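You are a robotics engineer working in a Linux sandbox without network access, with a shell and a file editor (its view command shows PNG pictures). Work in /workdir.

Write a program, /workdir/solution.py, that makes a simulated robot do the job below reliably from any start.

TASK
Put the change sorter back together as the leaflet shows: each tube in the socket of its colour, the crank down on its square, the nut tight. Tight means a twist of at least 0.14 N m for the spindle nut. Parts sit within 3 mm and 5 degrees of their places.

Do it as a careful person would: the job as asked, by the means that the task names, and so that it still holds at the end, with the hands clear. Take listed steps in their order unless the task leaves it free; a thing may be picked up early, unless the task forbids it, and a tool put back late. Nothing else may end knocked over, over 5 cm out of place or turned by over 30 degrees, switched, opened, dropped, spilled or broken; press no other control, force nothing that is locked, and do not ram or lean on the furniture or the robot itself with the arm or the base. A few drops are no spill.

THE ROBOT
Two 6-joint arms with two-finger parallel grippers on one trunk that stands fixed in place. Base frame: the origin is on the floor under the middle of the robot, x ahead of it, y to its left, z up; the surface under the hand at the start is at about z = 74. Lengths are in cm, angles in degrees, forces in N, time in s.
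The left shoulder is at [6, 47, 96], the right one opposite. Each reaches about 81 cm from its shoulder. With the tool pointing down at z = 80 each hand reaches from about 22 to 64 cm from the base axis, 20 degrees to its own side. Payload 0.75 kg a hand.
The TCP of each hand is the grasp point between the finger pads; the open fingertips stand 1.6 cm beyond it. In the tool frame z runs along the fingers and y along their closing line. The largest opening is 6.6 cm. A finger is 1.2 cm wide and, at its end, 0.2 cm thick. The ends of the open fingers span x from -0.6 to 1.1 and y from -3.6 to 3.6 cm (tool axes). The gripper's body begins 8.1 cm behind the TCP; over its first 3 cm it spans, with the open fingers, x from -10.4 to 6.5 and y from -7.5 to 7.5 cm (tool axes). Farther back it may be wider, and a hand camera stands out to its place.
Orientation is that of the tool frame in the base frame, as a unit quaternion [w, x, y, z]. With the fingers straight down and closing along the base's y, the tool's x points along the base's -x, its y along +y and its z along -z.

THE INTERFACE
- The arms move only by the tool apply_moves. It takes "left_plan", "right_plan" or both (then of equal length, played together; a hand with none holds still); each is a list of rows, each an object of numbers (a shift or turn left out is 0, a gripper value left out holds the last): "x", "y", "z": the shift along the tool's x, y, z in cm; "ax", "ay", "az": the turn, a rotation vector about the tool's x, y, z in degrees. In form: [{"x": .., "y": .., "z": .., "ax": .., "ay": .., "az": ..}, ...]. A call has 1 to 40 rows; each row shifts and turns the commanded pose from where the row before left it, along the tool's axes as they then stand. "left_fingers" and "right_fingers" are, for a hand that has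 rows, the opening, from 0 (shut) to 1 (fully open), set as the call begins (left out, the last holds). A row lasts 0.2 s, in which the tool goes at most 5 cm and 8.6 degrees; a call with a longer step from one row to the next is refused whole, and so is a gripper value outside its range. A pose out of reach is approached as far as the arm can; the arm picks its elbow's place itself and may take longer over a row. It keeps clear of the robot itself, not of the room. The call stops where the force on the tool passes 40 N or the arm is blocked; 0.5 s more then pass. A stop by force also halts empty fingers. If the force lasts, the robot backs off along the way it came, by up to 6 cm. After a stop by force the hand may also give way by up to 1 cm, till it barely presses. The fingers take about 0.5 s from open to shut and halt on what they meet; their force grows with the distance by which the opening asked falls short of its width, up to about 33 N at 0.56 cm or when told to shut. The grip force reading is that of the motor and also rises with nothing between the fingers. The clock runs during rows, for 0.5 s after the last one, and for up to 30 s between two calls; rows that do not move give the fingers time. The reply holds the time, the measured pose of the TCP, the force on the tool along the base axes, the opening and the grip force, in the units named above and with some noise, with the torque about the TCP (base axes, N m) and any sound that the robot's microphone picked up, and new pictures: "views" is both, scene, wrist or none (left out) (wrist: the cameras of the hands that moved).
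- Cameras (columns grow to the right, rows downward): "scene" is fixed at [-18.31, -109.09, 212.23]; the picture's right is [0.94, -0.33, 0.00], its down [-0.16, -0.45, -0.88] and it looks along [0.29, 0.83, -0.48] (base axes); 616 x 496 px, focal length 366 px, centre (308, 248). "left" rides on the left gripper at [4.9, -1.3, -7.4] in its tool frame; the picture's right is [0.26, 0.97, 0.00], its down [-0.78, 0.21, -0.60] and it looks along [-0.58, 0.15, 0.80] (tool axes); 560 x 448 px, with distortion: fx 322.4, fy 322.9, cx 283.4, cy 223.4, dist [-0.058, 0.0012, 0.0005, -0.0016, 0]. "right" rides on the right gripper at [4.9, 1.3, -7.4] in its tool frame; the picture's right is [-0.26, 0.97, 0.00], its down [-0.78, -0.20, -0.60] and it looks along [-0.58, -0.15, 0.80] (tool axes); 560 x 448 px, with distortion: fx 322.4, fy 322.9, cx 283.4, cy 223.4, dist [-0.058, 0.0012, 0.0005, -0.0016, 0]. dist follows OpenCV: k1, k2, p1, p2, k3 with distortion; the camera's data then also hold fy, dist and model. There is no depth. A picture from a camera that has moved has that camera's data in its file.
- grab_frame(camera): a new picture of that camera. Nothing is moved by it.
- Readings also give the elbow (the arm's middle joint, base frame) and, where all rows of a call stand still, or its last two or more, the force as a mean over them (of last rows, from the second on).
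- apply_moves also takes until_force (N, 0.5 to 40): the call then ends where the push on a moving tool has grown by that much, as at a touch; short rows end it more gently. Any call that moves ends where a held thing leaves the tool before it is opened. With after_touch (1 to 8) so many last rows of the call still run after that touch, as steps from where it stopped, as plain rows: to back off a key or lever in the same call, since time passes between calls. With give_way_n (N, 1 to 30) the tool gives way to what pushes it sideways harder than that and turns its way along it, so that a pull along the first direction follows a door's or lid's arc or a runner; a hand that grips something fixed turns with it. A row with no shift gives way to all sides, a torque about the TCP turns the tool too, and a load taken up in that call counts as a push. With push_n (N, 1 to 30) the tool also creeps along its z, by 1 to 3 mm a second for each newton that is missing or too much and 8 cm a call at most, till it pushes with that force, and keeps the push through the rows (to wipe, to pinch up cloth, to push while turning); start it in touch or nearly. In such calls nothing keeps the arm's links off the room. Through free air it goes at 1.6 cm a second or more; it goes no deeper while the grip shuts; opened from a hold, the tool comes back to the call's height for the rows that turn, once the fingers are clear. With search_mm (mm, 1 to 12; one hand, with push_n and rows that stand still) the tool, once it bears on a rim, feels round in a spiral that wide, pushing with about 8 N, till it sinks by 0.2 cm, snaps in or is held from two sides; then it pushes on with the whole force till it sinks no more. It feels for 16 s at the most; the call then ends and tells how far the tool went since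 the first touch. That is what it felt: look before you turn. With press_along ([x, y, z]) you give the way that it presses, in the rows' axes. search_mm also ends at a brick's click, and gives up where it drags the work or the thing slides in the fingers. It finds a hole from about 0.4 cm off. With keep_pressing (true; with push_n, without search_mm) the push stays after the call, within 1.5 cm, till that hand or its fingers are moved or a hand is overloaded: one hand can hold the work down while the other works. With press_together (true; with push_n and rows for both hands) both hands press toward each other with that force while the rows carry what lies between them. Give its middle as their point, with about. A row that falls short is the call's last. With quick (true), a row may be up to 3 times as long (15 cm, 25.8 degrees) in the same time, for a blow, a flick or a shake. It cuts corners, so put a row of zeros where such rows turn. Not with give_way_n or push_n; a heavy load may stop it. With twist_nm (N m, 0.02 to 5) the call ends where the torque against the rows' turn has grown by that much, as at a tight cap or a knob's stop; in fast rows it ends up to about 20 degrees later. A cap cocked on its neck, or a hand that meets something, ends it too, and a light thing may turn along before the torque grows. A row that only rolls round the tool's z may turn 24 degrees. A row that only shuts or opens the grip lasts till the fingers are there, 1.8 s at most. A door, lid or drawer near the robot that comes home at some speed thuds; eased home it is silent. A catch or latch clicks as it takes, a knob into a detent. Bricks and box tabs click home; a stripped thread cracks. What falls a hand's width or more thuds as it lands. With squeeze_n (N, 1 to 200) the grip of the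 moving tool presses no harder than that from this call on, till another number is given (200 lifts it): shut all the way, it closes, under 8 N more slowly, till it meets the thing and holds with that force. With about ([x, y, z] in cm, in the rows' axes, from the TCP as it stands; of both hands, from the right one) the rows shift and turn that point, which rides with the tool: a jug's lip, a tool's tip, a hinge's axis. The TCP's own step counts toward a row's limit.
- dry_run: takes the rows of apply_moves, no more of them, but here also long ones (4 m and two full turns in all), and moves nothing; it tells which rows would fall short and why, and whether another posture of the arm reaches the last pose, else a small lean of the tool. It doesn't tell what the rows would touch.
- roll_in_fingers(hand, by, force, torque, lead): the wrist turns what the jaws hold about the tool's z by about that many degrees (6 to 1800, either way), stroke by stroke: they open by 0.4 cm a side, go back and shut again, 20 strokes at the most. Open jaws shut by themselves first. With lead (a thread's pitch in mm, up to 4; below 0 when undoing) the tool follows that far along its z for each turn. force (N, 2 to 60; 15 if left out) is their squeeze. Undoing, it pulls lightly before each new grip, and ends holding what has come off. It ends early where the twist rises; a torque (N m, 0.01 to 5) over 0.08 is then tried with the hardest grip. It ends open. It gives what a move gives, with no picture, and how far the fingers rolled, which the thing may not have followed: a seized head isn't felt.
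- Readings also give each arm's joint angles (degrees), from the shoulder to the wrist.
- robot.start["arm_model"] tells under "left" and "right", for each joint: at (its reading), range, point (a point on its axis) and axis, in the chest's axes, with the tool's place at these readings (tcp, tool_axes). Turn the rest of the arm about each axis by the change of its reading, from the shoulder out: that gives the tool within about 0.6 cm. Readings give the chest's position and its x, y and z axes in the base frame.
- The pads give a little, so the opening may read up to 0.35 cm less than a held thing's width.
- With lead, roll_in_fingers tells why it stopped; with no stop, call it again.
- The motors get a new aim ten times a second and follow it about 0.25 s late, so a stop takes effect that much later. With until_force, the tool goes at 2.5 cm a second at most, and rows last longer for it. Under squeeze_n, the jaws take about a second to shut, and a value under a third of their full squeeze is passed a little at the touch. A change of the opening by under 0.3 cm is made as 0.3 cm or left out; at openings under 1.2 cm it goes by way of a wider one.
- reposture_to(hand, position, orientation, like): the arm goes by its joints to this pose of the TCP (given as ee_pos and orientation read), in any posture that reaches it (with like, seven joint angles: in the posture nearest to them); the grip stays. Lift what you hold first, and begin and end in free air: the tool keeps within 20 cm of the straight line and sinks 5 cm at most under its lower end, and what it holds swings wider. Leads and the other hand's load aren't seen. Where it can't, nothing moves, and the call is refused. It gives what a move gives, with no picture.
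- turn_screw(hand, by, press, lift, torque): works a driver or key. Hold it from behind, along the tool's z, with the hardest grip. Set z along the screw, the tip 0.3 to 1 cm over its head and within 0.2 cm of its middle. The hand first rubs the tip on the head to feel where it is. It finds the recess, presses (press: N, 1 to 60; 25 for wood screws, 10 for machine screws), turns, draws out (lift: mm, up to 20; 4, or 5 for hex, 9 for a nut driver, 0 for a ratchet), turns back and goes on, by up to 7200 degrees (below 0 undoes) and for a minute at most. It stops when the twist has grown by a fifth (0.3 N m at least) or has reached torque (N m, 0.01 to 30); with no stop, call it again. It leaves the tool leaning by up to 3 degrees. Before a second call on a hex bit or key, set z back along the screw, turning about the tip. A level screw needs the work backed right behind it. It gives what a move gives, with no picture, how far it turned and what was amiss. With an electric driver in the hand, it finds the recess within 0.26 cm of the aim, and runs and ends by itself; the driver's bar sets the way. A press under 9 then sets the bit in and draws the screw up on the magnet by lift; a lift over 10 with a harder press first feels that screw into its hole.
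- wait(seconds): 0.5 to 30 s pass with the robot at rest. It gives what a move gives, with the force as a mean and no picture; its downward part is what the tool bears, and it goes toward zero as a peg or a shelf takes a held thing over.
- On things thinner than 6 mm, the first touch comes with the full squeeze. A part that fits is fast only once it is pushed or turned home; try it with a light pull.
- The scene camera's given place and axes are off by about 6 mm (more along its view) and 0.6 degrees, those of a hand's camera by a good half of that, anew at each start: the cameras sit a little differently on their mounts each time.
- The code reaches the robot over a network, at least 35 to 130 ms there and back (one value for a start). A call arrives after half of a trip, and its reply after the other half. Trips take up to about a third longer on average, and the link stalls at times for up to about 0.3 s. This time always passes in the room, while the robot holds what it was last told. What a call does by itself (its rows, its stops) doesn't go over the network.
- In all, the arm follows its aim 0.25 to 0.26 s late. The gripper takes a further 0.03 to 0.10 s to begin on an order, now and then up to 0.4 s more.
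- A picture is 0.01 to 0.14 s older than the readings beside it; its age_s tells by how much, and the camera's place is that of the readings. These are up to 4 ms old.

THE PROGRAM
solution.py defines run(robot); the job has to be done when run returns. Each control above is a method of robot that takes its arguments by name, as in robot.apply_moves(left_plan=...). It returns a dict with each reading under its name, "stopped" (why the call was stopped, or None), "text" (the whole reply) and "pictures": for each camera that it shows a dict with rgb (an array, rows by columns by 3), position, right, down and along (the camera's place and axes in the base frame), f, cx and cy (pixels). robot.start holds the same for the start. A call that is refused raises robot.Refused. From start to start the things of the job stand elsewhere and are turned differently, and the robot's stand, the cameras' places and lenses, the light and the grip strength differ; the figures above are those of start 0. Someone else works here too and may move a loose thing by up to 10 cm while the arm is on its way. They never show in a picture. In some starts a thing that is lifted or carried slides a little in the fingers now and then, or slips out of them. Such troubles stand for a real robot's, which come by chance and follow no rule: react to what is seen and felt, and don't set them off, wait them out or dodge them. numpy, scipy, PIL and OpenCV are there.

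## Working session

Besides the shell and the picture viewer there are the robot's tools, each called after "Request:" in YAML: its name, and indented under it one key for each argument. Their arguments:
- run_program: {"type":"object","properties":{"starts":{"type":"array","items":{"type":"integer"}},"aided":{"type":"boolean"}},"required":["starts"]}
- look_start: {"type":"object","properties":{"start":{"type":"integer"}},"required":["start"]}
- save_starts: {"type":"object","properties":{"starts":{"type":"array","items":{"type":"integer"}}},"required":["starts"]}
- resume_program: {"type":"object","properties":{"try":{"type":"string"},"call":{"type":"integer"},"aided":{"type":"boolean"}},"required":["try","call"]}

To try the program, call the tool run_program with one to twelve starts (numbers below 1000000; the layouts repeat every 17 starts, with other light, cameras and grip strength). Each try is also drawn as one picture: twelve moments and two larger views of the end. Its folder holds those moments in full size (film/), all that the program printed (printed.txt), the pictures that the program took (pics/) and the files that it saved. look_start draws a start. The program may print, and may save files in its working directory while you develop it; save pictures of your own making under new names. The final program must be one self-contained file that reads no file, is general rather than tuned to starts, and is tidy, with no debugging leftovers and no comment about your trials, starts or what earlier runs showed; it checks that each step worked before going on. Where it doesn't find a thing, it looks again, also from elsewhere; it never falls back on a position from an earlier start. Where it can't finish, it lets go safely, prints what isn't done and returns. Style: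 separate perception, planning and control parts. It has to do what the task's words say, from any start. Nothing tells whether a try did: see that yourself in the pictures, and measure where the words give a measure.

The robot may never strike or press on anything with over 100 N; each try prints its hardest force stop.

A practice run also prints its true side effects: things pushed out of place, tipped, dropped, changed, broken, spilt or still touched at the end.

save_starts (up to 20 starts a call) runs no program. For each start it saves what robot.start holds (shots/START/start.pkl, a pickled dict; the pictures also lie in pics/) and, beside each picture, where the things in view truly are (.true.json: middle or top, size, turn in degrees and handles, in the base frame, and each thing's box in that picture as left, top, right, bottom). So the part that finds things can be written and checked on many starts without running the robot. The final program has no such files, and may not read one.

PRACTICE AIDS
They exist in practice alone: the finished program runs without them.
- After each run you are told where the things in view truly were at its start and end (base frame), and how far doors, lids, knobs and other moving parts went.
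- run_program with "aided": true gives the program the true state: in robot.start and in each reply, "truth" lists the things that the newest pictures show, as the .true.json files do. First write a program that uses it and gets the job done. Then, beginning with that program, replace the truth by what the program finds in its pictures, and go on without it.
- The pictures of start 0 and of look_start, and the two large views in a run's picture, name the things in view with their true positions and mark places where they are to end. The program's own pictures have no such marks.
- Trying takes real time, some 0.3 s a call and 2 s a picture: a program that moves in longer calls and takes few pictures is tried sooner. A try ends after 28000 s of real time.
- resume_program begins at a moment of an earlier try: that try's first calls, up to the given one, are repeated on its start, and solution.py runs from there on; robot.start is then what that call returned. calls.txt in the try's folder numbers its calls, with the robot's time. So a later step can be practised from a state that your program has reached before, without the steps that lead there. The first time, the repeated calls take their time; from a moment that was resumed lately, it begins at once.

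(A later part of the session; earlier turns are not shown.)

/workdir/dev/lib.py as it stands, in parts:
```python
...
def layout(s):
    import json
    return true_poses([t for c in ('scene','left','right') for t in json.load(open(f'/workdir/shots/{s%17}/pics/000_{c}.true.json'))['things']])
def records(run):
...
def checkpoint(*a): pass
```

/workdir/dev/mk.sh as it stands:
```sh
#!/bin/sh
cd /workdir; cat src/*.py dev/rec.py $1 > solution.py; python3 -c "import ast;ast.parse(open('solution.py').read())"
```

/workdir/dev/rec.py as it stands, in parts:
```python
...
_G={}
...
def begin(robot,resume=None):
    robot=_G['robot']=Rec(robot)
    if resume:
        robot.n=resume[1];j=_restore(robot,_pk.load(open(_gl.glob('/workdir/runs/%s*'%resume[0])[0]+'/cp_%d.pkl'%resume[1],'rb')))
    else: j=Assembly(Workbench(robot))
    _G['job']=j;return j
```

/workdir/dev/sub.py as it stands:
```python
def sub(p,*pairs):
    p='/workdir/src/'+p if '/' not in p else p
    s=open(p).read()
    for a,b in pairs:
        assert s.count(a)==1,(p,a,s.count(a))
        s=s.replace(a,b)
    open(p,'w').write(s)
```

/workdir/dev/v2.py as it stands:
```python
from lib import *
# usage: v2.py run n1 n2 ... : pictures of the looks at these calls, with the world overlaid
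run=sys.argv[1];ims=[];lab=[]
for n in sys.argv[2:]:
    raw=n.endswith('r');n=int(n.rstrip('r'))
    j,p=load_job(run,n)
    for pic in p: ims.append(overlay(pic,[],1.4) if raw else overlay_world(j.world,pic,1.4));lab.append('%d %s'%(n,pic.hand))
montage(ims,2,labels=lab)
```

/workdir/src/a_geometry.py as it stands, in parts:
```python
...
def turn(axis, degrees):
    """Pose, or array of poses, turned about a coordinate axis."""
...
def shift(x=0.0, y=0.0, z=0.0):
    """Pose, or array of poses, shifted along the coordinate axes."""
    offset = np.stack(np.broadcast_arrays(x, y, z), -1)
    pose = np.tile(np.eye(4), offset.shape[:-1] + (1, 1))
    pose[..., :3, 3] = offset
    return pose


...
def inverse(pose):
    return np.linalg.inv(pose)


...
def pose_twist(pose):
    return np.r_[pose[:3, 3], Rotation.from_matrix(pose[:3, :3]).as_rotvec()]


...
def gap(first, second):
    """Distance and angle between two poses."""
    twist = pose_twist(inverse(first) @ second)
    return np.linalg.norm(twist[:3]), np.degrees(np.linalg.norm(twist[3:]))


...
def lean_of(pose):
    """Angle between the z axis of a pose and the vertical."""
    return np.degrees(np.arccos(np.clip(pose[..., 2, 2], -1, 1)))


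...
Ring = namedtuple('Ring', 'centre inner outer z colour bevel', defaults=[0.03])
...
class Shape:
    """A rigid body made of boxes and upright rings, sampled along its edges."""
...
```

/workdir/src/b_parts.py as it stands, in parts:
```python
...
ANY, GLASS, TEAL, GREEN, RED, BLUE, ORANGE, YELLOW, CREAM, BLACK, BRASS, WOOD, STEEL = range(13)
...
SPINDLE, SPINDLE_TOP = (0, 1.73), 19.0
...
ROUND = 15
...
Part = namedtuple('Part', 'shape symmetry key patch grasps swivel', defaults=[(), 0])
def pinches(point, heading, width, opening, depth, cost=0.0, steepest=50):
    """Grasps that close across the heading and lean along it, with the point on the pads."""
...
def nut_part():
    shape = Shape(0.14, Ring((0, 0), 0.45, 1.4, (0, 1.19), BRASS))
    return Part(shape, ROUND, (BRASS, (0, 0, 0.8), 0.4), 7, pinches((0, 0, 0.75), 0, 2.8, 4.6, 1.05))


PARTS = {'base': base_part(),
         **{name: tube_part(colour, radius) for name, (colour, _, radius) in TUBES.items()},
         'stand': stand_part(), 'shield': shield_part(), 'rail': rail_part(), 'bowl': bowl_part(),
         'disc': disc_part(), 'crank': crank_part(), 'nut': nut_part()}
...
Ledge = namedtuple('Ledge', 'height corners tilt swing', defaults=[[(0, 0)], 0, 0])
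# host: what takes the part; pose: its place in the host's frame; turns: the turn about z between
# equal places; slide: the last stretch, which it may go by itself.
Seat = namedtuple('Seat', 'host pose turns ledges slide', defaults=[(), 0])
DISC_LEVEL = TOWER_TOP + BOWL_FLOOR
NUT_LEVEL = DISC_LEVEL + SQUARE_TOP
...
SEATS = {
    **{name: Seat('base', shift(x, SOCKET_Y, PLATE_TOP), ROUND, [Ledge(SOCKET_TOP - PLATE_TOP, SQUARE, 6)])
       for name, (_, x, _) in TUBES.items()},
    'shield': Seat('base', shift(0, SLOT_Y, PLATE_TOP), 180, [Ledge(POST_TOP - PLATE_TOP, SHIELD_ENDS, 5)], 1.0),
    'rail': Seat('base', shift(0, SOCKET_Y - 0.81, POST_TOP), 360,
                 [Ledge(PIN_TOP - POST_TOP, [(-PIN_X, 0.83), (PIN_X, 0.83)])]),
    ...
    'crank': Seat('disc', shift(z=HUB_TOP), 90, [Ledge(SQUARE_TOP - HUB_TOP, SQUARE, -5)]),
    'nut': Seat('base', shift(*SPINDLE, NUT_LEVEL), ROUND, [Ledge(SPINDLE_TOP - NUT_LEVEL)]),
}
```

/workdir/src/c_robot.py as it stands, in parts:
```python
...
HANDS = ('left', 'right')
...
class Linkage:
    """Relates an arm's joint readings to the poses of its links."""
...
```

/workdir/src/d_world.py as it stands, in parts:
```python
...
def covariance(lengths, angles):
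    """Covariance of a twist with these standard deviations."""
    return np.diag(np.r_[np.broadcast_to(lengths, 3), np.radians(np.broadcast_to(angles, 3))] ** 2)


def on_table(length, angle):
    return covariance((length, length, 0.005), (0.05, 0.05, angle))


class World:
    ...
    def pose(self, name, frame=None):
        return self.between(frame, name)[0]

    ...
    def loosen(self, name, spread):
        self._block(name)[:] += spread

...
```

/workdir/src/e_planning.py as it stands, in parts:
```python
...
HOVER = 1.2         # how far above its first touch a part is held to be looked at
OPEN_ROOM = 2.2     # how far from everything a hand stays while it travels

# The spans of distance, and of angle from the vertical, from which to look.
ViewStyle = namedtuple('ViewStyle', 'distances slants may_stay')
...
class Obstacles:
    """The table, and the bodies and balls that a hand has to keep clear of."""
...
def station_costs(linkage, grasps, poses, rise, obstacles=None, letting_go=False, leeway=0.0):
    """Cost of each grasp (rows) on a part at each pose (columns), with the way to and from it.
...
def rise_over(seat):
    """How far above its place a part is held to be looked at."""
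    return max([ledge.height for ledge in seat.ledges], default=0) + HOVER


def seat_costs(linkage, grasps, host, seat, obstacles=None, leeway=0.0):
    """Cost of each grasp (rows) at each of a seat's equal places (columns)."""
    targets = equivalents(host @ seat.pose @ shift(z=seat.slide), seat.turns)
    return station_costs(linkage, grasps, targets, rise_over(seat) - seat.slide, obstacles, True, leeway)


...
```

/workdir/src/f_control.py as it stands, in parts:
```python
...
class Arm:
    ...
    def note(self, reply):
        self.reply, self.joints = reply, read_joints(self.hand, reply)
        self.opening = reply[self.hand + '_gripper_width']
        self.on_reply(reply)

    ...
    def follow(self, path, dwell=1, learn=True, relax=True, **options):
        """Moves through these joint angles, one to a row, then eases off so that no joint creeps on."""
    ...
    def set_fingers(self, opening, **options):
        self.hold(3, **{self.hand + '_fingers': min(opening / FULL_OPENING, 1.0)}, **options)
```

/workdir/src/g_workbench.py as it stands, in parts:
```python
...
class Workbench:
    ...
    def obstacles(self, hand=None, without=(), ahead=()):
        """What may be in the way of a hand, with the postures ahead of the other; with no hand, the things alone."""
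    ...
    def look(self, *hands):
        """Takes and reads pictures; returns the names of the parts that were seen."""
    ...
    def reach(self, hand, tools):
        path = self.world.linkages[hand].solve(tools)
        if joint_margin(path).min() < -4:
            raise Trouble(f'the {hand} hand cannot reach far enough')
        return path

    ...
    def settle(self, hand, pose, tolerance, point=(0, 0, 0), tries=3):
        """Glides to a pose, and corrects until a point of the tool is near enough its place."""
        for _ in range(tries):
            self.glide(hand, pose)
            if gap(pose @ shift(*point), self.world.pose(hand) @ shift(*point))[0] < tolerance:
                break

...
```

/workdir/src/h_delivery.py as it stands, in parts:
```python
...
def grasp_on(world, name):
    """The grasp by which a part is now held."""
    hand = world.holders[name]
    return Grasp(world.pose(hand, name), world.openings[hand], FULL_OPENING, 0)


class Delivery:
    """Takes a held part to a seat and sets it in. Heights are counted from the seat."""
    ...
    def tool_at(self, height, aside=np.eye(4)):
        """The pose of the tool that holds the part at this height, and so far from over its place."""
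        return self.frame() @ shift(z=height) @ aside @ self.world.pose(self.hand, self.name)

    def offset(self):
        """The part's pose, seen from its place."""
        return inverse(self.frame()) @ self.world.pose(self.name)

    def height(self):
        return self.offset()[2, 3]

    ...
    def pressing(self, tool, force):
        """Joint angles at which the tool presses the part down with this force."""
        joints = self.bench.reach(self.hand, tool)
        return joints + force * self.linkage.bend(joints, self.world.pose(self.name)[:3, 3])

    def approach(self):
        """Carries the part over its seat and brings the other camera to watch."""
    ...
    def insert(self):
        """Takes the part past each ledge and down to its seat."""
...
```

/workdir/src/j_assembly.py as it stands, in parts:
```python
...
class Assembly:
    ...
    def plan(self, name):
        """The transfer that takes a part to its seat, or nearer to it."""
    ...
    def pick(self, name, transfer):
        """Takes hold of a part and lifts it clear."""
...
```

View /workdir/v/a.png

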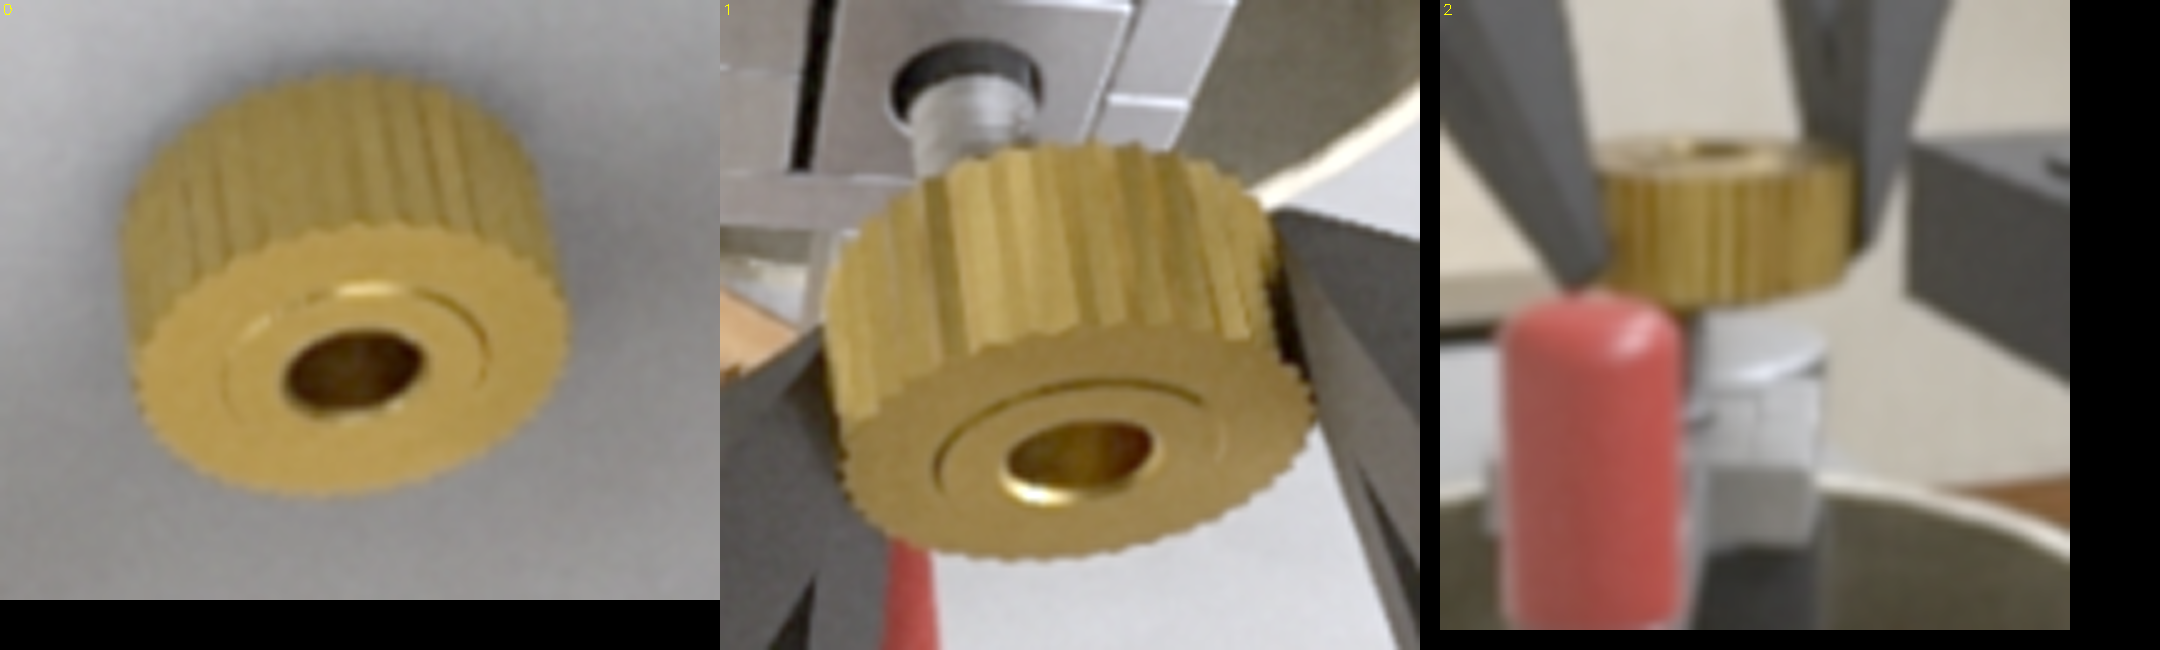

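```bash
cd /workdir && python3 - <<'E'
import sys;sys.path.insert(0,'dev')
from sub import sub
sub('b_parts.py',("""    shape = Shape(0.14, Ring((0, 0), 0.45, 1.4, (0, 1.19), BRASS))
    return Part(shape, ROUND, (BRASS, (0, 0, 0.8), 0.4), 7, pinches((0, 0, 0.75), 0, 2.8, 4.6, 1.05))""",
"""    shape = Shape(0.14, Ring((0, 0), 0.45, 1.4, (0.1, 1.3), BRASS))
    grasps = pinches((0, 0, 1.0), 0, 2.8, 4.6, 1.1, steepest=60)
    return Part(shape, ROUND, (BRASS, (0, 0, 0.9), 0.4), 7, grasps)"""),
("""equal places; slide: the last stretch, which it may go by itself.
Seat = namedtuple('Seat', 'host pose turns ledges slide', defaults=[(), 0])""",
"""equal places; slide: the last stretch, which it may go by itself; threaded: it is screwed on.
Seat = namedtuple('Seat', 'host pose turns ledges slide threaded', defaults=[(), 0, False])"""),
("NUT_LEVEL), ROUND, [Ledge(SPINDLE_TOP - NUT_LEVEL)]),","NUT_LEVEL), 5, [Ledge(SPINDLE_TOP - NUT_LEVEL)], threaded=True),"))
sub('e_planning.py',("""    return station_costs(linkage, grasps, targets, rise_over(seat) - seat.slide, obstacles, True, leeway)
""","""    costs = station_costs(linkage, grasps, targets, rise_over(seat) - seat.slide, obstacles, True, leeway)
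    if not seat.threaded:
        return costs
    spans = np.zeros_like(costs)
    for _ in range(180 // seat.turns):
        spans = (costs < 8) * np.roll((spans + seat.turns) * (costs < 8), 1, 1)
    return np.where(spans >= 45, STROKE_WORTH / np.maximum(spans, 1), np.inf)
"""),
('''    """Cost of each grasp (rows) at each of a seat's equal places (columns)."""''',
'''    """Cost of each grasp (rows) at each of a seat's equal places (columns).

    On a thread it falls with the span of the clockwise stroke that can be made from there.
    """'''),
("OPEN_ROOM = 2.2     # how far from everything a hand stays while it travels\n","OPEN_ROOM = 2.2     # how far from everything a hand stays while it travels\nSTROKE_WORTH = 800  # the cost of a stroke, times its span\n"))
E
cat dev/t_plan.py
cat > dev/t_nut.py <<'E'
from lib import *
L={h:Linkage(h) for h in HANDS}
for s in range(17):
    P=layout(s);B=P['base'];out=[]
    for cy in (0,90,180,270):
        bodies=[(PARTS['base'].shape,B)]+[(PARTS[n].shape,B@SEATS[n].pose) for n in SEATS if n not in('crank','nut')]+[(PARTS['crank'].shape,B@SEATS['disc'].pose@SEATS['crank'].pose@turn('z',cy))]
        ob=Obstacles(74,bodies);o=[]
        for h in HANDS:
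            G=PARTS['nut'].grasps;c=seat_costs(L[h],G,B,SEATS['nut'],ob).min(1);i=(c+[g.cost for g in G]).argmin()
            o.append('%s%3.0f@%3.0f'%(h[0],800/c[i],(180-lean_of(G[i].pose))*np.sign(G[i].pose[2,0])))
        out.append(' '.join(o))
    print(s,(B@SEATS['nut'].pose)[:2,3],P['nut'][:2,3],' | '.join(out))
E
python3 dev/t_nut.py
```

```text
from lib import *
LK=[Linkage(h) for h in HANDS];rng=np.random.default_rng(0)
for s in (map(int,sys.argv[1:]) if sys.argv[1:] else range(17)):
    W=layout(s);W.pop('leaflet',None);line='%2d '%s;t0=time.time()
    for n,seat in SEATS.items():
        ob=Obstacles(74,[(PARTS[k].shape,T) for k,T in W.items() if k!=n]+[(Workbench.LEAFLET,shift(z=74))])
        p=plan_transfer(LK,PARTS[n],W[n],W[seat.host],seat,ob,np.arange(-42,43,6) if n=='shield' else (0,));tag=''
        if p.cost>8 and n!='shield':
            r=plan_relay(LK,PARTS[n],W[n],W[seat.host],seat,ob,rng)
            if r.cost+2<p.cost: tag='R%s(%.0f,%.0f)%.1f '%(r.hand[0],*r.seat.pose[:2,3],r.cost);p=plan_transfer(LK,PARTS[n],shift(z=74)@r.seat.pose,W[seat.host],seat,ob)
        tg=equivalents(W[seat.host]@seat.pose,seat.turns)
        if p.hand is None: line+='| %-13s'%(n[:3]+' NONE');W[n]=tg[0];continue
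        tl=180-lean_of(p.grasp.pose);tl*=-np.sign(p.grasp.pose[2,0]) if tl>1 else 1
        if lean_of(p.offset)>1: tag='T%.0f '%lean_of(p.offset)
        line+='| %-13s'%('%s %s%s%3.0f %.1f'%(n[:3],tag,p.hand[0],tl,p.cost));W[n]=tg[seat_costs(Linkage(p.hand),[p.grasp],W[seat.host],seat,ob).argmin()]
    print(line,'%.0fs'%(time.time()-t0),flush=True)
0 [35.08 12.99] [37.6 -9.6] l180@ -0 r105@-50 | l180@ -0 r 85@-40 | l180@ -0 r 85@-40 | l180@ -0 r105@-50
1 [54.18  1.32] [ 41.3 -15.3] l 95@-40 r100@-55 | l 95@-40 r100@-55 | l 95@-40 r 70@-40 | l 95@-40 r 70@-40
2 [40.61 -6.82] [ 58.4 -40.4] l105@-35 r180@ -0 | l120@-45 r180@ -0 | l120@-45 r180@ -0 | l105@-35 r180@ -0
3 [54.22  6.02] [ 35.9 -22.6] l120@-40 r  0@ 60 | l120@-40 r 70@-55 | l120@-40 r 70@-55 | l120@-40 r  0@ 60
4 [46.71 -0.92] [ 57.2 -40.7] l125@-40 r120@-30 | l125@-40 r120@-30 | l125@-40 r120@-30 | l125@-40 r120@-30
5 [48.53 -5.  ] [ 42.  -31.4] l100@-50 r130@-25 | l100@-50 r130@-25 | l 80@-40 r130@-25 | l 80@-40 r130@-25
6 [58.53  0.  ] [39.1 -5.3] l 85@-55 r  0@ 60 | l 85@-55 r 85@-55 | l  0@ 60 r 85@-55 | l  0@ 60 r  0@ 60
7 [47.73  2.42] [28.9 -6.1] l125@-30 r110@-40 | l125@-30 r110@-40 | l125@-30 r110@-40 | l125@-30 r110@-40
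8 [58.2  -4.85] [ 40.3 -25.9] l 65@-60 r 85@-40 | l 65@-60 r 95@-45 | l 45@-60 r 95@-45 | l  0@ 60 r 85@-40
9 [50.32  3.12] [ 50.3 -32.4] l130@-40 r 85@-40 | l130@-40 r105@-50 | l130@-40 r 85@-40 | l130@-40 r 85@-40
10 [52.23 -0.18] [ 33.4 -12.3] l110@-50 r 95@-40 | l110@-50 r105@-45 | l 90@-40 r105@-45 | l 90@-40 r 95@-40
11 [55.37  2.35] [ 48.  -35.7] l105@-50 r 50@-40 | l105@-50 r 90@-55 | l 85@-40 r 90@-55 | l 85@-40 r 50@-40
12 [56.5  11.25] [45.4 -4.5] l125@-35 r  0@ 60 | l125@-35 r  0@ 60 | l125@-35 r  0@ 60 | l125@-35 r  0@ 60
13 [46.92  4.98] [ 40.6 -15.2] l145@-30 r 90@-40 | l145@-30 r110@-50 | l145@-30 r110@-50 | l145@-30 r 90@-40
14 [56.62 -3.15] [38.5 -6.6] l 75@-55 r 85@-40 | l 75@-55 r110@-55 | l  0@ 60 r110@-55 | l  0@ 60 r 85@-40
15 [52.53  4.32] [ 38.3 -36.1] l115@-35 r 60@-40 | l115@-35 r 85@-50 | l115@-35 r 85@-50 | l115@-35 r 60@-40
16 [51.79  2.78] [ 48.2 -29.5] l115@-40 r 80@-40 | l125@-45 r 80@-40 | l125@-45 r100@-50 | l115@-40 r100@-50
```

```bash
cd /workdir && cat > dev/e15.py <<'E'
def tru(r):
    return [(np.round(t['centre'],2).tolist(),t['yaw'],t['tilt']) for t in (r.get('truth') or []) if isinstance(t,dict) and ('nut' in t['name'] or 'base' in t['name'])]
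def run(robot):
    j=begin(robot,('025_start41',233));b=j.bench;w=j.world;R=_G['robot']
    try:
        tr=j.plan('nut');j.pick('nut',tr)
        d=Delivery(b,'nut',SEATS['nut']);hand=d.hand;arm=d.arm;L=d.linkage
        c=seat_costs(L,[grasp_on(w,'nut')],w.pose('base'),SEATS['nut'],b.obstacles(without=['nut']),leeway=.3)[0];span=800/c.min();note('span',span)
        d.approach();ledge=SEATS['nut'].ledges[0]
        j.memo=dict(place=d.place,span=span,hand=hand);checkpoint('hover nut')
        def rep(t): 
            x=(R.last[hand+'_wrist_torque'],R.last[hand+'_force'],R.last['stopped']);d.look(.03);note(t,pose_twist(d.offset()),*x,tru(R.last),R.last['text'][-200:] if 'sound' in R.last['text'] else '')
        for k in range(4):
            b.settle(hand,d.tool_at(ledge.height+.5),.1);rep('aim')
            arm.follow([d.pressing(d.tool_at(ledge.height+h),f) for h,f in [(.2,0),(0,0),(-.1,.5),(-.1,1)]],learn=False);rep('landed')
            for part in np.array_split(np.arange(0,span+1,5),2):
                arm.follow([d.pressing(d.tool_at(ledge.height-.1,turn('z',-a)),1+k) for a in part],learn=False);rep('stroke')
            arm.follow([d.pressing(d.tool_at(ledge.height+h,turn('z',-span)),0) for h in (0,.3,.6)],learn=False);rep('pull')
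            if d.height()<ledge.height+.2: break
            arm.follow([d.pressing(d.tool_at(ledge.height+.7,turn('z',-a)),0) for a in np.arange(span,-1,-7.5)]);rep('back')
        checkpoint('end')
    except (Trouble,Defeat) as e: note('TROUBLE',e)
    except Exception: note(_tb.format_exc())
E
dev/mk.sh dev/e15.py
```

```text
(no output)
```

Request:
resume_program:
  try: "025_start41"
  call: 233
  aided: true

```text
start 41: the program ran to its end; ended at 575 s after 27 calls; force stops 0; side effects: sorter nut is still touched; picture: runs/027_start41/film.png
truly, at the start (base frame, cm): change sorter base middle [46.0, 2.3, 83.5], turned -86.0 degrees; dime tube middle [29.9, 31.3, 77.7], turned 167.0 degrees; penny tube middle [51.0, 29.9, 77.7], turned -18.0 degrees; nickel tube middle [32.1, 21.6, 77.7], turned -146.0 degrees; quarter tube middle [50.6, 43.5, 77.7], turned -39.0 degrees; front shield middle [62.1, 26.9, 78.2], turned -64.0 degrees; coin rail middle [42.3, 25.4, 74.8], turned -94.0 degrees; hopper bowl middle [41.8, -20.8, 75.9], turned 121.0 degrees; pocket disc middle [59.7, -34.0, 76.7], turned 85.0 degrees; hand crank middle [36.6, -37.0, 75.6], turned -76.0 degrees; spindle nut middle [28.9, -6.1, 74.7], turned 80.0 degrees; shield stand middle [62.3, 27.0, 75.1], turned -64.0 degrees
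truly, at the end (base frame, cm): change sorter base middle [46.2, 2.7, 83.5], turned -84.0 degrees; penny tube middle [40.7, 4.1, 79.7], turned -74.0 degrees; nickel tube middle [41.0, 0.5, 79.7], turned 120.0 degrees; quarter tube middle [41.5, -3.4, 79.7], turned -141.0 degrees; front shield middle [38.3, 1.8, 79.8], turned -84.0 degrees; coin rail middle [40.0, 2.0, 84.6], turned -84.0 degrees; hopper bowl middle [47.5, 2.8, 87.7], turned -85.0 degrees; pocket disc middle [47.9, 2.8, 89.0], turned 156.0 degrees; hand crank middle [48.2, 3.7, 92.5], turned 66.0 degrees; spindle nut middle [47.9, 2.8, 93.2], turned -3.0 degrees; leaflet middle [83.6, -15.2, 87.3], turned -77.0 degrees; shield stand middle [62.4, 27.0, 75.1], turned -64.0 degrees
```

```bash
cd /workdir && cut -c1-260 runs/027*/log.txt
```

```text
233  509 pick nut left 7.79 lean 30 tip 0 base
240  529 grip nut 2.64 2.80 [0.10 0.00 0.06 | -0.0 -0.1 0.0]
242  532 delivery nut base 6.15
242  532 span 130.00
248  554 CHECKPOINT hover nut
252  559 aim [-0.01 0.03 1.47 | 0.3 0.1 -0.1] [-0.01, 0.06, 0.02] [1.7, -2.1, -1.2] None [([46.0, 2.3, 83.5], -86.0, 0), ([47.6, 2.5, 93.7], 129.0, 1)] 
254  562 landed [0.01 -0.02 1.02 | 0.1 1.4 0.2] [-0.11, -0.1, -0.03] [-3.8, 7.1, -4.7] None [([46.0, 2.3, 83.5], -86.0, 0), ([47.7, 2.4, 93.2], 128.0, 0)] 
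256  567 stroke [0.00 -0.05 0.98 | 0.6 0.6 -64.9] [-0.01, 0.17, 0.13] [7.6, -6.6, 3.2] None [([46.1, 2.5, 83.5], -85.0, 0), ([47.8, 2.7, 93.2], 63.0, 0)] 
258  572 stroke [0.20 0.24 0.95 | 1.6 1.1 -130.0] [-0.25, -0.24, 0.0] [-8.0, 5.8, -5.7] None [([46.2, 2.6, 83.5], -84.0, 0), ([47.9, 2.8, 93.2], -3.0, 0)] 
260  575 pull [0.19 0.26 0.95 | 1.2 1.8 -129.8] [-0.1, -0.37, 0.07] [2.7, -2.2, -3.4] None [([46.2, 2.7, 83.5], -84.0, 0), ([47.9, 2.8, 93.2], -3.0, 0)] 
260  575 CHECKPOINT end
```

```bash
cd /workdir; ls runs/027_start41; head -5 runs/027_start41/calls.txt | cut -c1-200; tail -4 runs/027_start41/calls.txt | cut -c1-200; python3 - <<'E'
import sys;sys.path.insert(0,'/workdir/dev')
from lib import *
for x in records('027_start41')[-22:]:
    if x[0]=='apply_moves': print(len(x[1].get('left_plan',[])),x[2]['left_force'],x[2]['left_wrist_torque'],x[2]['left_gripper_width'],[k for k in x[2] if 'sound' in k])
print(x[2]['text'] if x[0]!='note' else [y for y in records('027_start41') if y[0]=='apply_moves'][-2][2]['text'])
E
```

```text
calls.txt
cp_248.pkl
cp_260.pkl
film
film.png
log.txt
looks.txt
pics
printed.txt
rec.pkl
solution.py
1 0.8 s reposture_to
2 1.7 s reposture_to
3 2.5 s apply_moves
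4 8.6 s apply_moves
5 11.7 s apply_moves
257 571.2 s apply_moves
258 572.0 s apply_moves
259 574.1 s apply_moves
260 575.0 s apply_moves
1 [-0.1, -0.1, -2.1] [0.02, -0.08, -0.01] 2.64 []
3 [-2.6, 3.9, -2.6] [-0.02, -0.06, 0.03] 2.64 []
1 [-0.9, 1.3, -0.9] [0.05, 0.0, 0.08] 2.64 []
3 [-4.5, 7.8, -2.7] [-0.02, -0.09, 0.07] 2.64 []
3 [-4.3, 5.6, -1.9] [-0.07, 0.01, -0.01] 2.64 []
3 [1.7, -2.1, -1.2] [-0.01, 0.06, 0.02] 2.64 []
1 [3.4, -5.8, -1.7] [0.02, 0.06, 0.05] 2.64 []
6 [-3.8, 7.1, -4.7] [-0.11, -0.1, -0.03] 2.64 []
1 [-3.5, 7.1, -3.1] [-0.01, -0.08, 0.0] 2.64 []
16 [7.6, -6.6, 3.2] [-0.01, 0.17, 0.13] 2.64 []
1 [7.8, -6.3, 2.9] [-0.09, 0.25, 0.07] 2.64 []
15 [-8.0, 5.8, -5.7] [-0.25, -0.24, 0.0] 2.64 []
1 [-8.2, 5.3, -5.0] [-0.23, -0.23, 0.05] 2.64 []
5 [2.7, -2.2, -3.4] [-0.1, -0.37, 0.07] 2.64 []
1 [-2.7, 0.9, -8.7] [-0.25, -0.16, 0.05] 2.64 []
clock: 574.1
left_ee_pos: [48.04, 3.11, 94.76]
left_orientation: [0.154, 0.789, 0.544, -0.239]
left_force: [2.7, -2.2, -3.4]
left_wrist_torque: [-0.1, -0.37, 0.07]
left_gripper_width: 2.64
left_gripper_force: 33.0
left_joint angles: [36.2, 52.1, 0.0, 34.6, 32.1, 85.5, -75.0]
left_elbow: [27.99, 30.92, 109.7]
right_ee_pos: [53.93, -12.79, 93.24]
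right_orientation: [0.646, -0.644, -0.298, -0.282]
right_force: [0.4, 0.7, -0.3]
right_wrist_torque: [-0.05, 0.02, -0.01]
right_gripper_width: 6.6
right_gripper_force: 0.1
right_joint angles: [16.4, 48.6, 0.0, 78.3, 99.0, 77.7, 93.7]
right_elbow: [31.41, -39.5, 111.41]
left joints allow a turn about the tool's z of: [100.0, -250.0]
chest position: [0.01, 0.01, 96.0]
chest axes: [[1.0, 0.0, 0.0], [0.0, 1.0, 0.0], [0.0, 0.0, 1.0]]
```

```bash
cd /workdir && cat > dev/e16.py <<'E'
def tru(r):
    return [(np.round(t['centre'],2).tolist(),t['yaw']) for t in (r.get('truth') or []) if isinstance(t,dict) and ('nut' in t['name'] or 'base' in t['name'] or 'crank' in t['name'])]
def run(robot):
    j=begin(robot,('027_start41',260));b=j.bench;w=j.world;R=_G['robot']
    try:
        hand,span,place=j.memo['hand'],j.memo['span'],j.memo['place'];arm=b.arms[hand];L=w.linkages[hand]
        g=grasp_on(w,'nut').pose;grasp=min(PARTS['nut'].grasps,key=lambda x:gap(x.pose,g)[1])
        arm.set_fingers(4.0)
        def put(h,s): w.put('nut','base',place@shift(z=h),covariance((.02,.02,s),(.2,.2,.1)))
        put(.95,.1)
        def height(): return (inverse(place)@w.pose('nut','base'))[2,3]
        def tool(a): return w.pose('base')@place@shift(z=height())@turn('z',-a)@grasp.pose
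        def wrench(): return R.last[hand+'_wrist_torque'],R.last[hand+'_force'],arm.opening,R.last[hand+'_gripper_force']
        for k in range(30):
            arm.follow(b.reach(hand,np.array([tool(a) for a in np.arange(span,-1,-6.5)])))
            w.loosen('base',on_table(.1,.7));w.loosen('nut',covariance((0,0,.05),0));b.look(*HANDS)
            note('back',k,height(),tru(R.last))
            if height()<.12: break
            b.settle(hand,tool(0),.1,tries=2);note('  off',pose_twist(inverse(tool(0))@w.pose(hand)))
            arm.set_fingers(0,squeeze_n=3);note('  shut',*wrench())
            arm.follow(b.reach(hand,np.array([tool(a) for a in np.arange(0,span+1,5)])),learn=False,relax=False);note('  turned',*wrench(),pose_twist(inverse(tool(span))@w.pose(hand)))
            arm.set_fingers(4.0)
        checkpoint('down')
    except (Trouble,Defeat) as e: note('TROUBLE',e)
    except Exception: note(_tb.format_exc())
E
dev/mk.sh dev/e16.py
```

```text
(no output)
```

Request:
resume_program:
  try: "027_start41"
  call: 260
  aided: true

```text
start 41: the program ran to its end; ended at 1170 s after 206 calls; force stops 0; side effects: none; picture: runs/028_start41/film.png
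truly, at the start (base frame, cm): change sorter base middle [46.0, 2.3, 83.5], turned -86.0 degrees; dime tube middle [29.9, 31.3, 77.7], turned 167.0 degrees; penny tube middle [51.0, 29.9, 77.7], turned -18.0 degrees; nickel tube middle [32.1, 21.6, 77.7], turned -146.0 degrees; quarter tube middle [50.6, 43.5, 77.7], turned -39.0 degrees; front shield middle [62.1, 26.9, 78.2], turned -64.0 degrees; coin rail middle [42.3, 25.4, 74.8], turned -94.0 degrees; hopper bowl middle [41.8, -20.8, 75.9], turned 121.0 degrees; pocket disc middle [59.7, -34.0, 76.7], turned 85.0 degrees; hand crank middle [36.6, -37.0, 75.6], turned -76.0 degrees; spindle nut middle [28.9, -6.1, 74.7], turned 80.0 degrees; shield stand middle [62.3, 27.0, 75.1], turned -64.0 degrees
truly, at the end (base frame, cm): change sorter base middle [46.2, 2.7, 83.5], turned -84.0 degrees; penny tube middle [40.8, 4.1, 79.7], turned -74.0 degrees; nickel tube middle [41.1, 0.5, 79.7], turned 120.0 degrees; quarter tube middle [41.5, -3.4, 79.7], turned -141.0 degrees; front shield middle [38.3, 1.8, 79.8], turned -84.0 degrees; coin rail middle [40.0, 2.0, 84.6], turned -84.0 degrees; hopper bowl middle [47.5, 2.8, 87.7], turned -85.0 degrees; pocket disc middle [47.9, 2.8, 89.0], turned -174.0 degrees; hand crank middle [47.8, 3.6, 92.5], turned 99.0 degrees; spindle nut middle [47.9, 2.8, 92.5], turned 142.0 degrees; leaflet middle [83.6, -15.2, 87.3], turned -77.0 degrees; shield stand middle [62.4, 27.0, 75.1], turned -64.0 degrees
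```

```bash
cd /workdir && cut -c1-200 runs/028*/log.txt | head -90
```

```text
263  583 back 0 0.80 [([46.2, 2.7, 83.5], -84.0), ([48.2, 3.7, 92.5], 66.0), ([47.9, 2.8, 93.2], -3.0)]
264  584   off [-0.04 0.09 0.02 | 0.1 -0.3 0.1]
265  587   shut [-0.06, -0.09, -0.09] [-2.8, 5.4, -0.2] 2.75 3.80
266  593   turned [0.03, -0.07, 0.11] [-6.2, 4.1, 0.8] 2.77 4.10 [0.21 0.07 0.02 | -0.2 0.6 -0.3]
269  601 back 1 0.94 [([46.2, 2.7, 83.5], -84.0), ([48.2, 3.7, 92.5], 66.0), ([47.9, 2.8, 93.1], -114.0)]
271  604   off [0.01 -0.08 0.01 | 0.3 -0.1 0.1]
272  607   shut [0.0, -0.08, -0.07] [-4.2, 8.1, -1.3] 2.68 4.10
273  613   turned [0.03, 0.0, 0.09] [-8.6, 6.1, -0.5] 2.73 5.30 [0.27 0.02 -0.08 | 0.1 0.5 -0.8]
276  621 back 2 0.90 [([46.2, 2.7, 83.5], -84.0), ([48.2, 3.7, 92.5], 66.0), ([47.9, 2.8, 93.1], 120.0)]
277  623   off [-0.03 -0.02 -0.00 | 0.0 -0.1 -0.1]
278  626   shut [0.12, 0.13, 0.04] [1.4, -3.6, 1.8] 2.75 3.10
279  633   turned [0.01, -0.08, 0.1] [-7.5, 5.3, -0.8] 2.75 3.90 [0.03 0.01 0.08 | 0.0 0.1 -0.4]
282  641 back 3 0.86 [([46.2, 2.7, 83.5], -84.0), ([48.2, 3.7, 92.5], 66.0), ([47.9, 2.8, 93.1], 16.0)]
284  644   off [-0.09 -0.07 -0.20 | 0.3 0.0 -0.2]
285  650   shut [0.01, 0.05, 0.04] [-3.5, 5.0, 1.1] 2.77 1.70
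286  656   turned [0.04, -0.08, 0.09] [-7.2, 5.4, -2.6] 2.75 3.90 [0.38 0.00 0.32 | 0.2 0.7 -0.7]
289  664 back 4 0.82 [([46.2, 2.7, 83.5], -84.0), ([48.2, 3.6, 92.5], 66.0), ([47.9, 2.8, 93.0], -102.0)]
291  668   off [0.14 0.02 0.05 | -0.1 0.3 0.0]
292  670   shut [-0.03, -0.04, -0.04] [-2.7, 3.5, -0.1] 2.77 3.80
293  676   turned [0.0, -0.04, 0.11] [-8.9, 5.2, 0.8] 2.75 2.80 [0.15 0.01 0.19 | -0.2 0.9 -0.2]
296  683 back 5 0.78 [([46.2, 2.7, 83.5], -84.0), ([48.2, 3.6, 92.5], 66.0), ([47.9, 2.8, 93.0], 149.0)]
298  686   off [-0.20 -0.06 -0.03 | 0.2 0.1 -0.5]
299  688   shut [-0.03, -0.07, 0.05] [-5.5, 7.9, -0.2] 2.73 5.70
300  695   turned [0.03, -0.04, 0.12] [-8.1, 4.2, -0.5] 2.71 3.80 [0.02 -0.01 -0.04 | -0.1 0.2 -0.1]
303  703 back 6 0.74 [([46.2, 2.7, 83.5], -84.0), ([48.2, 3.6, 92.5], 66.0), ([47.9, 2.8, 92.9], 26.0)]
305  706   off [0.13 -0.11 0.09 | -0.0 0.2 0.2]
306  708   shut [0.12, 0.0, 0.08] [0.9, -2.4, 0.1] 2.77 2.70
307  714   turned [0.02, -0.06, 0.11] [-8.1, 4.7, -1.6] 2.71 3.90 [0.19 -0.00 0.04 | -0.0 0.9 0.0]
310  722 back 7 0.69 [([46.2, 2.7, 83.5], -84.0), ([48.2, 3.6, 92.5], 66.0), ([47.9, 2.8, 92.9], -93.0)]
311  724   off [-0.02 0.06 -0.06 | -0.1 0.1 -0.3]
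312  726   shut [0.09, 0.04, 0.06] [-1.7, 0.4, 1.5] 2.75 4.20
313  733   turned [0.01, -0.03, 0.12] [-7.9, 4.7, -0.3] 2.71 2.40 [-0.05 -0.02 0.35 | 0.1 0.6 0.3]
316  741 back 8 0.66 [([46.2, 2.7, 83.5], -84.0), ([48.2, 3.6, 92.5], 66.0), ([47.9, 2.8, 92.9], 172.0)]
318  744   off [0.06 -0.04 0.12 | -0.2 0.1 0.2]
319  747   shut [0.02, 0.02, 0.07] [-3.6, 5.0, -0.6] 2.77 4.00
320  753   turned [0.01, -0.04, 0.14] [-8.1, 5.9, 0.4] 2.75 3.70 [0.11 -0.02 0.11 | 0.1 0.6 0.1]
323  761 back 9 0.62 [([46.2, 2.7, 83.5], -84.0), ([48.2, 3.6, 92.5], 66.0), ([47.9, 2.8, 92.8], 61.0)]
325  764   off [0.02 0.01 -0.11 | -0.0 0.1 0.2]
326  766   shut [-0.04, -0.07, 0.01] [-5.4, 6.9, 0.2] 2.73 2.50
327  772   turned [0.04, -0.09, 0.08] [-9.2, 5.9, 0.2] 2.75 4.60 [0.40 -0.01 0.13 | 0.5 0.5 -0.2]
330  781 back 10 0.57 [([46.2, 2.7, 83.5], -84.0), ([48.2, 3.6, 92.5], 66.0), ([47.9, 2.8, 92.8], -56.0)]
332  784   off [0.23 -0.05 0.34 | -0.1 0.1 0.1]
333  786   shut [-0.06, -0.09, -0.04] [-2.4, 4.2, -0.5] 2.68 3.90
334  792   turned [0.03, -0.06, 0.11] [-8.7, 5.2, -0.8] 2.73 5.10 [0.44 -0.00 0.02 | 0.3 0.8 -0.2]
337  801 back 11 0.53 [([46.2, 2.7, 83.5], -84.0), ([48.2, 3.6, 92.5], 66.0), ([47.9, 2.8, 92.7], 179.0)]
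339  804   off [0.11 0.20 0.22 | -0.5 0.0 0.1]
340  806   shut [0.06, -0.01, -0.03] [1.0, -2.0, -0.3] 2.75 4.00
341  812   turned [0.05, -0.1, 0.12] [-10.2, 7.1, -2.1] 2.75 3.10 [0.24 0.01 0.01 | 0.2 0.8 -0.5]
344  820 back 12 0.48 [([46.2, 2.7, 83.5], -84.0), ([48.2, 3.7, 92.5], 66.0), ([47.9, 2.8, 92.7], 60.0)]
346  824   off [0.47 0.24 0.41 | -0.6 0.4 -0.0]
347  826   shut [0.04, 0.01, -0.03] [2.7, -0.8, 0.0] 2.73 5.10
348  832   turned [0.02, -0.05, 0.09] [-8.7, 4.7, -4.0] 2.75 3.70 [0.23 -0.02 0.19 | 0.0 0.8 0.3]
351  840 back 13 0.44 [([46.2, 2.7, 83.5], -84.0), ([48.2, 3.7, 92.5], 66.0), ([47.9, 2.8, 92.7], -58.0)]
353  843   off [-0.03 0.04 -0.00 | -0.2 0.1 -0.1]
354  845   shut [0.09, 0.12, 0.09] [0.9, -3.6, 2.7] 2.73 1.90
355  852   turned [0.08, 0.05, 0.11] [-8.1, 5.9, -0.4] 2.75 4.10 [-0.01 0.01 0.05 | 0.0 0.6 0.3]
358  860 back 14 0.41 [([46.2, 2.7, 83.5], -84.0), ([48.2, 3.7, 92.5], 66.0), ([47.9, 2.8, 92.6], -179.0)]
360  863   off [-0.00 -0.13 -0.12 | 0.2 -0.2 0.0]
361  865   shut [-0.01, -0.11, -0.04] [-4.1, 7.7, -0.2] 2.73 3.90
362  871   turned [0.02, 0.02, 0.11] [-8.7, 5.8, 0.4] 2.73 3.50 [0.08 0.00 0.02 | -0.2 0.6 0.0]
365  880 back 15 0.36 [([46.2, 2.7, 83.5], -84.0), ([48.2, 3.7, 92.5], 66.0), ([47.9, 2.8, 92.6], 59.0)]
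367  882   off [0.08 -0.02 0.15 | -0.0 -0.1 -0.1]
368  886   shut [-0.02, -0.02, -0.08] [-1.4, 0.9, 0.8] 2.75 4.00
369  892   turned [0.01, -0.03, 0.1] [-8.3, 4.6, -0.5] 2.73 3.50 [-0.10 -0.03 0.16 | -0.0 0.3 0.4]
372  900 back 16 0.33 [([46.2, 2.7, 83.5], -84.0), ([48.2, 3.7, 92.5], 66.0), ([47.9, 2.8, 92.5], -39.0)]
374  903   off [-0.16 -0.07 -0.04 | 0.3 -0.1 -0.1]
375  906   shut [0.16, 0.08, 0.1] [-0.3, 0.4, 2.2] 2.77 4.10
376  912   turned [0.01, -0.05, 0.1] [-8.5, 5.0, -0.9] 2.75 3.40 [-0.05 -0.02 0.23 | 0.0 0.5 0.4]
379  920 back 17 0.29 [([46.2, 2.7, 83.5], -84.0), ([48.2, 3.7, 92.5], 66.0), ([47.9, 2.8, 92.5], -149.0)]
381  923   off [-0.29 -0.22 -0.33 | 0.6 -0.2 -0.3]
382  926   shut [0.15, 0.15, 0.04] [2.3, -5.1, 3.1] 2.73 3.90
383  933   turned [0.03, -0.04, 0.1] [-8.5, 5.5, 0.6] 2.75 3.40 [0.26 0.01 0.23 | 0.2 0.6 0.1]
386  941 back 18 0.27 [([46.2, 2.7, 83.5], -84.0), ([48.2, 3.7, 92.5], 67.0), ([47.9, 2.8, 92.5], 152.0)]
388  944   off [0.09 -0.00 0.23 | 0.1 0.1 0.1]
389  946   shut [-0.01, -0.06, -0.02] [-4.5, 6.2, -0.1] 2.73 2.80
390  952   turned [0.04, 0.02, 0.08] [-8.8, 4.5, -0.2] 2.75 3.50 [0.22 0.00 0.28 | 0.2 0.4 0.3]
393  960 back 19 0.27 [([46.2, 2.7, 83.5], -84.0), ([48.2, 3.6, 92.5], 70.0), ([47.9, 2.8, 92.5], 152.0)]
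395  964   off [-0.18 -0.02 -0.17 | -0.1 0.1 -0.3]
396  966   shut [-0.05, -0.04, -0.05] [-2.0, 3.2, 0.8] 2.73 3.90
397  972   turned [-0.03, 0.01, 0.12] [-7.1, 4.6, 0.6] 2.71 1.50 [0.32 0.00 0.18 | -0.1 0.6 -0.2]
400  980 back 20 0.27 [([46.2, 2.7, 83.5], -84.0), ([48.1, 3.6, 92.5], 73.0), ([47.9, 2.8, 92.5], 146.0)]
402  984   off [-0.22 -0.13 -0.29 | 0.3 -0.0 -0.1]
403  986   shut [0.1, 0.05, 0.04] [0.2, -1.3, 1.5] 2.77 2.90
404  992   turned [0.02, -0.05, 0.11] [-6.9, 4.8, 0.1] 2.73 2.70 [0.45 -0.01 -0.12 | 0.2 0.7 -0.6]
407 1000 back 21 0.27 [([46.2, 2.7, 83.5], -84.0), ([48.1, 3.6, 92.5], 73.0), ([47.9, 2.8, 92.5], 142.0)]
408 1002   off [0.01 -0.02 0.06 | 0.1 -0.2 0.0]
409 1004   shut [-0.05, -0.03, -0.03] [-0.6, 1.5, -0.6] 2.77 2.10
410 1010   turned [0.02, -0.02, 0.08] [-7.0, 5.2, 0.8] 2.73 2.50 [0.47 0.00 0.06 | 0.3 0.9 -0.4]
413 1018 back 22 0.26 [([46.2, 2.7, 83.5], -84.0), ([48.1, 3.6, 92.5], 74.0), ([47.9, 2.8, 92.5], 142.0)]
415 1021   off [0.02 0.07 -0.03 | -0.2 0.1 -0.1]
```

```bash
cd /workdir; cut -c1-200 runs/028*/log.txt | tail -34 | grep -E "back|CHECK"; python3 dev/v2.py 028_start41 400r 435r
```

```text
413 1018 back 22 0.26 [([46.2, 2.7, 83.5], -84.0), ([48.1, 3.6, 92.5], 74.0), ([47.9, 2.8, 92.5], 142.0)]
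420 1038 back 23 0.26 [([46.2, 2.7, 83.5], -84.0), ([48.0, 3.7, 92.5], 77.0), ([47.9, 2.8, 92.5], 142.0)]
427 1058 back 24 0.26 [([46.2, 2.7, 83.5], -84.0), ([48.0, 3.7, 92.5], 80.0), ([47.9, 2.8, 92.5], 142.0)]
434 1078 back 25 0.26 [([46.2, 2.7, 83.5], -84.0), ([48.0, 3.6, 92.5], 81.0), ([47.9, 2.8, 92.5], 142.0)]
441 1097 back 26 0.26 [([46.2, 2.7, 83.5], -84.0), ([48.0, 3.6, 92.5], 81.0), ([47.9, 2.8, 92.5], 142.0)]
447 1116 back 27 0.26 [([46.2, 2.7, 83.5], -84.0), ([48.0, 3.6, 92.5], 81.0), ([47.9, 2.8, 92.5], 142.0)]
454 1136 back 28 0.26 [([46.2, 2.7, 83.5], -84.0), ([48.0, 3.7, 92.5], 82.0), ([47.9, 2.8, 92.5], 142.0)]
461 1156 back 29 0.27 [([46.2, 2.7, 83.5], -84.0), ([47.7, 3.6, 92.5], 101.0), ([47.9, 2.8, 92.5], 142.0)]
466 1170 CHECKPOINT down
```

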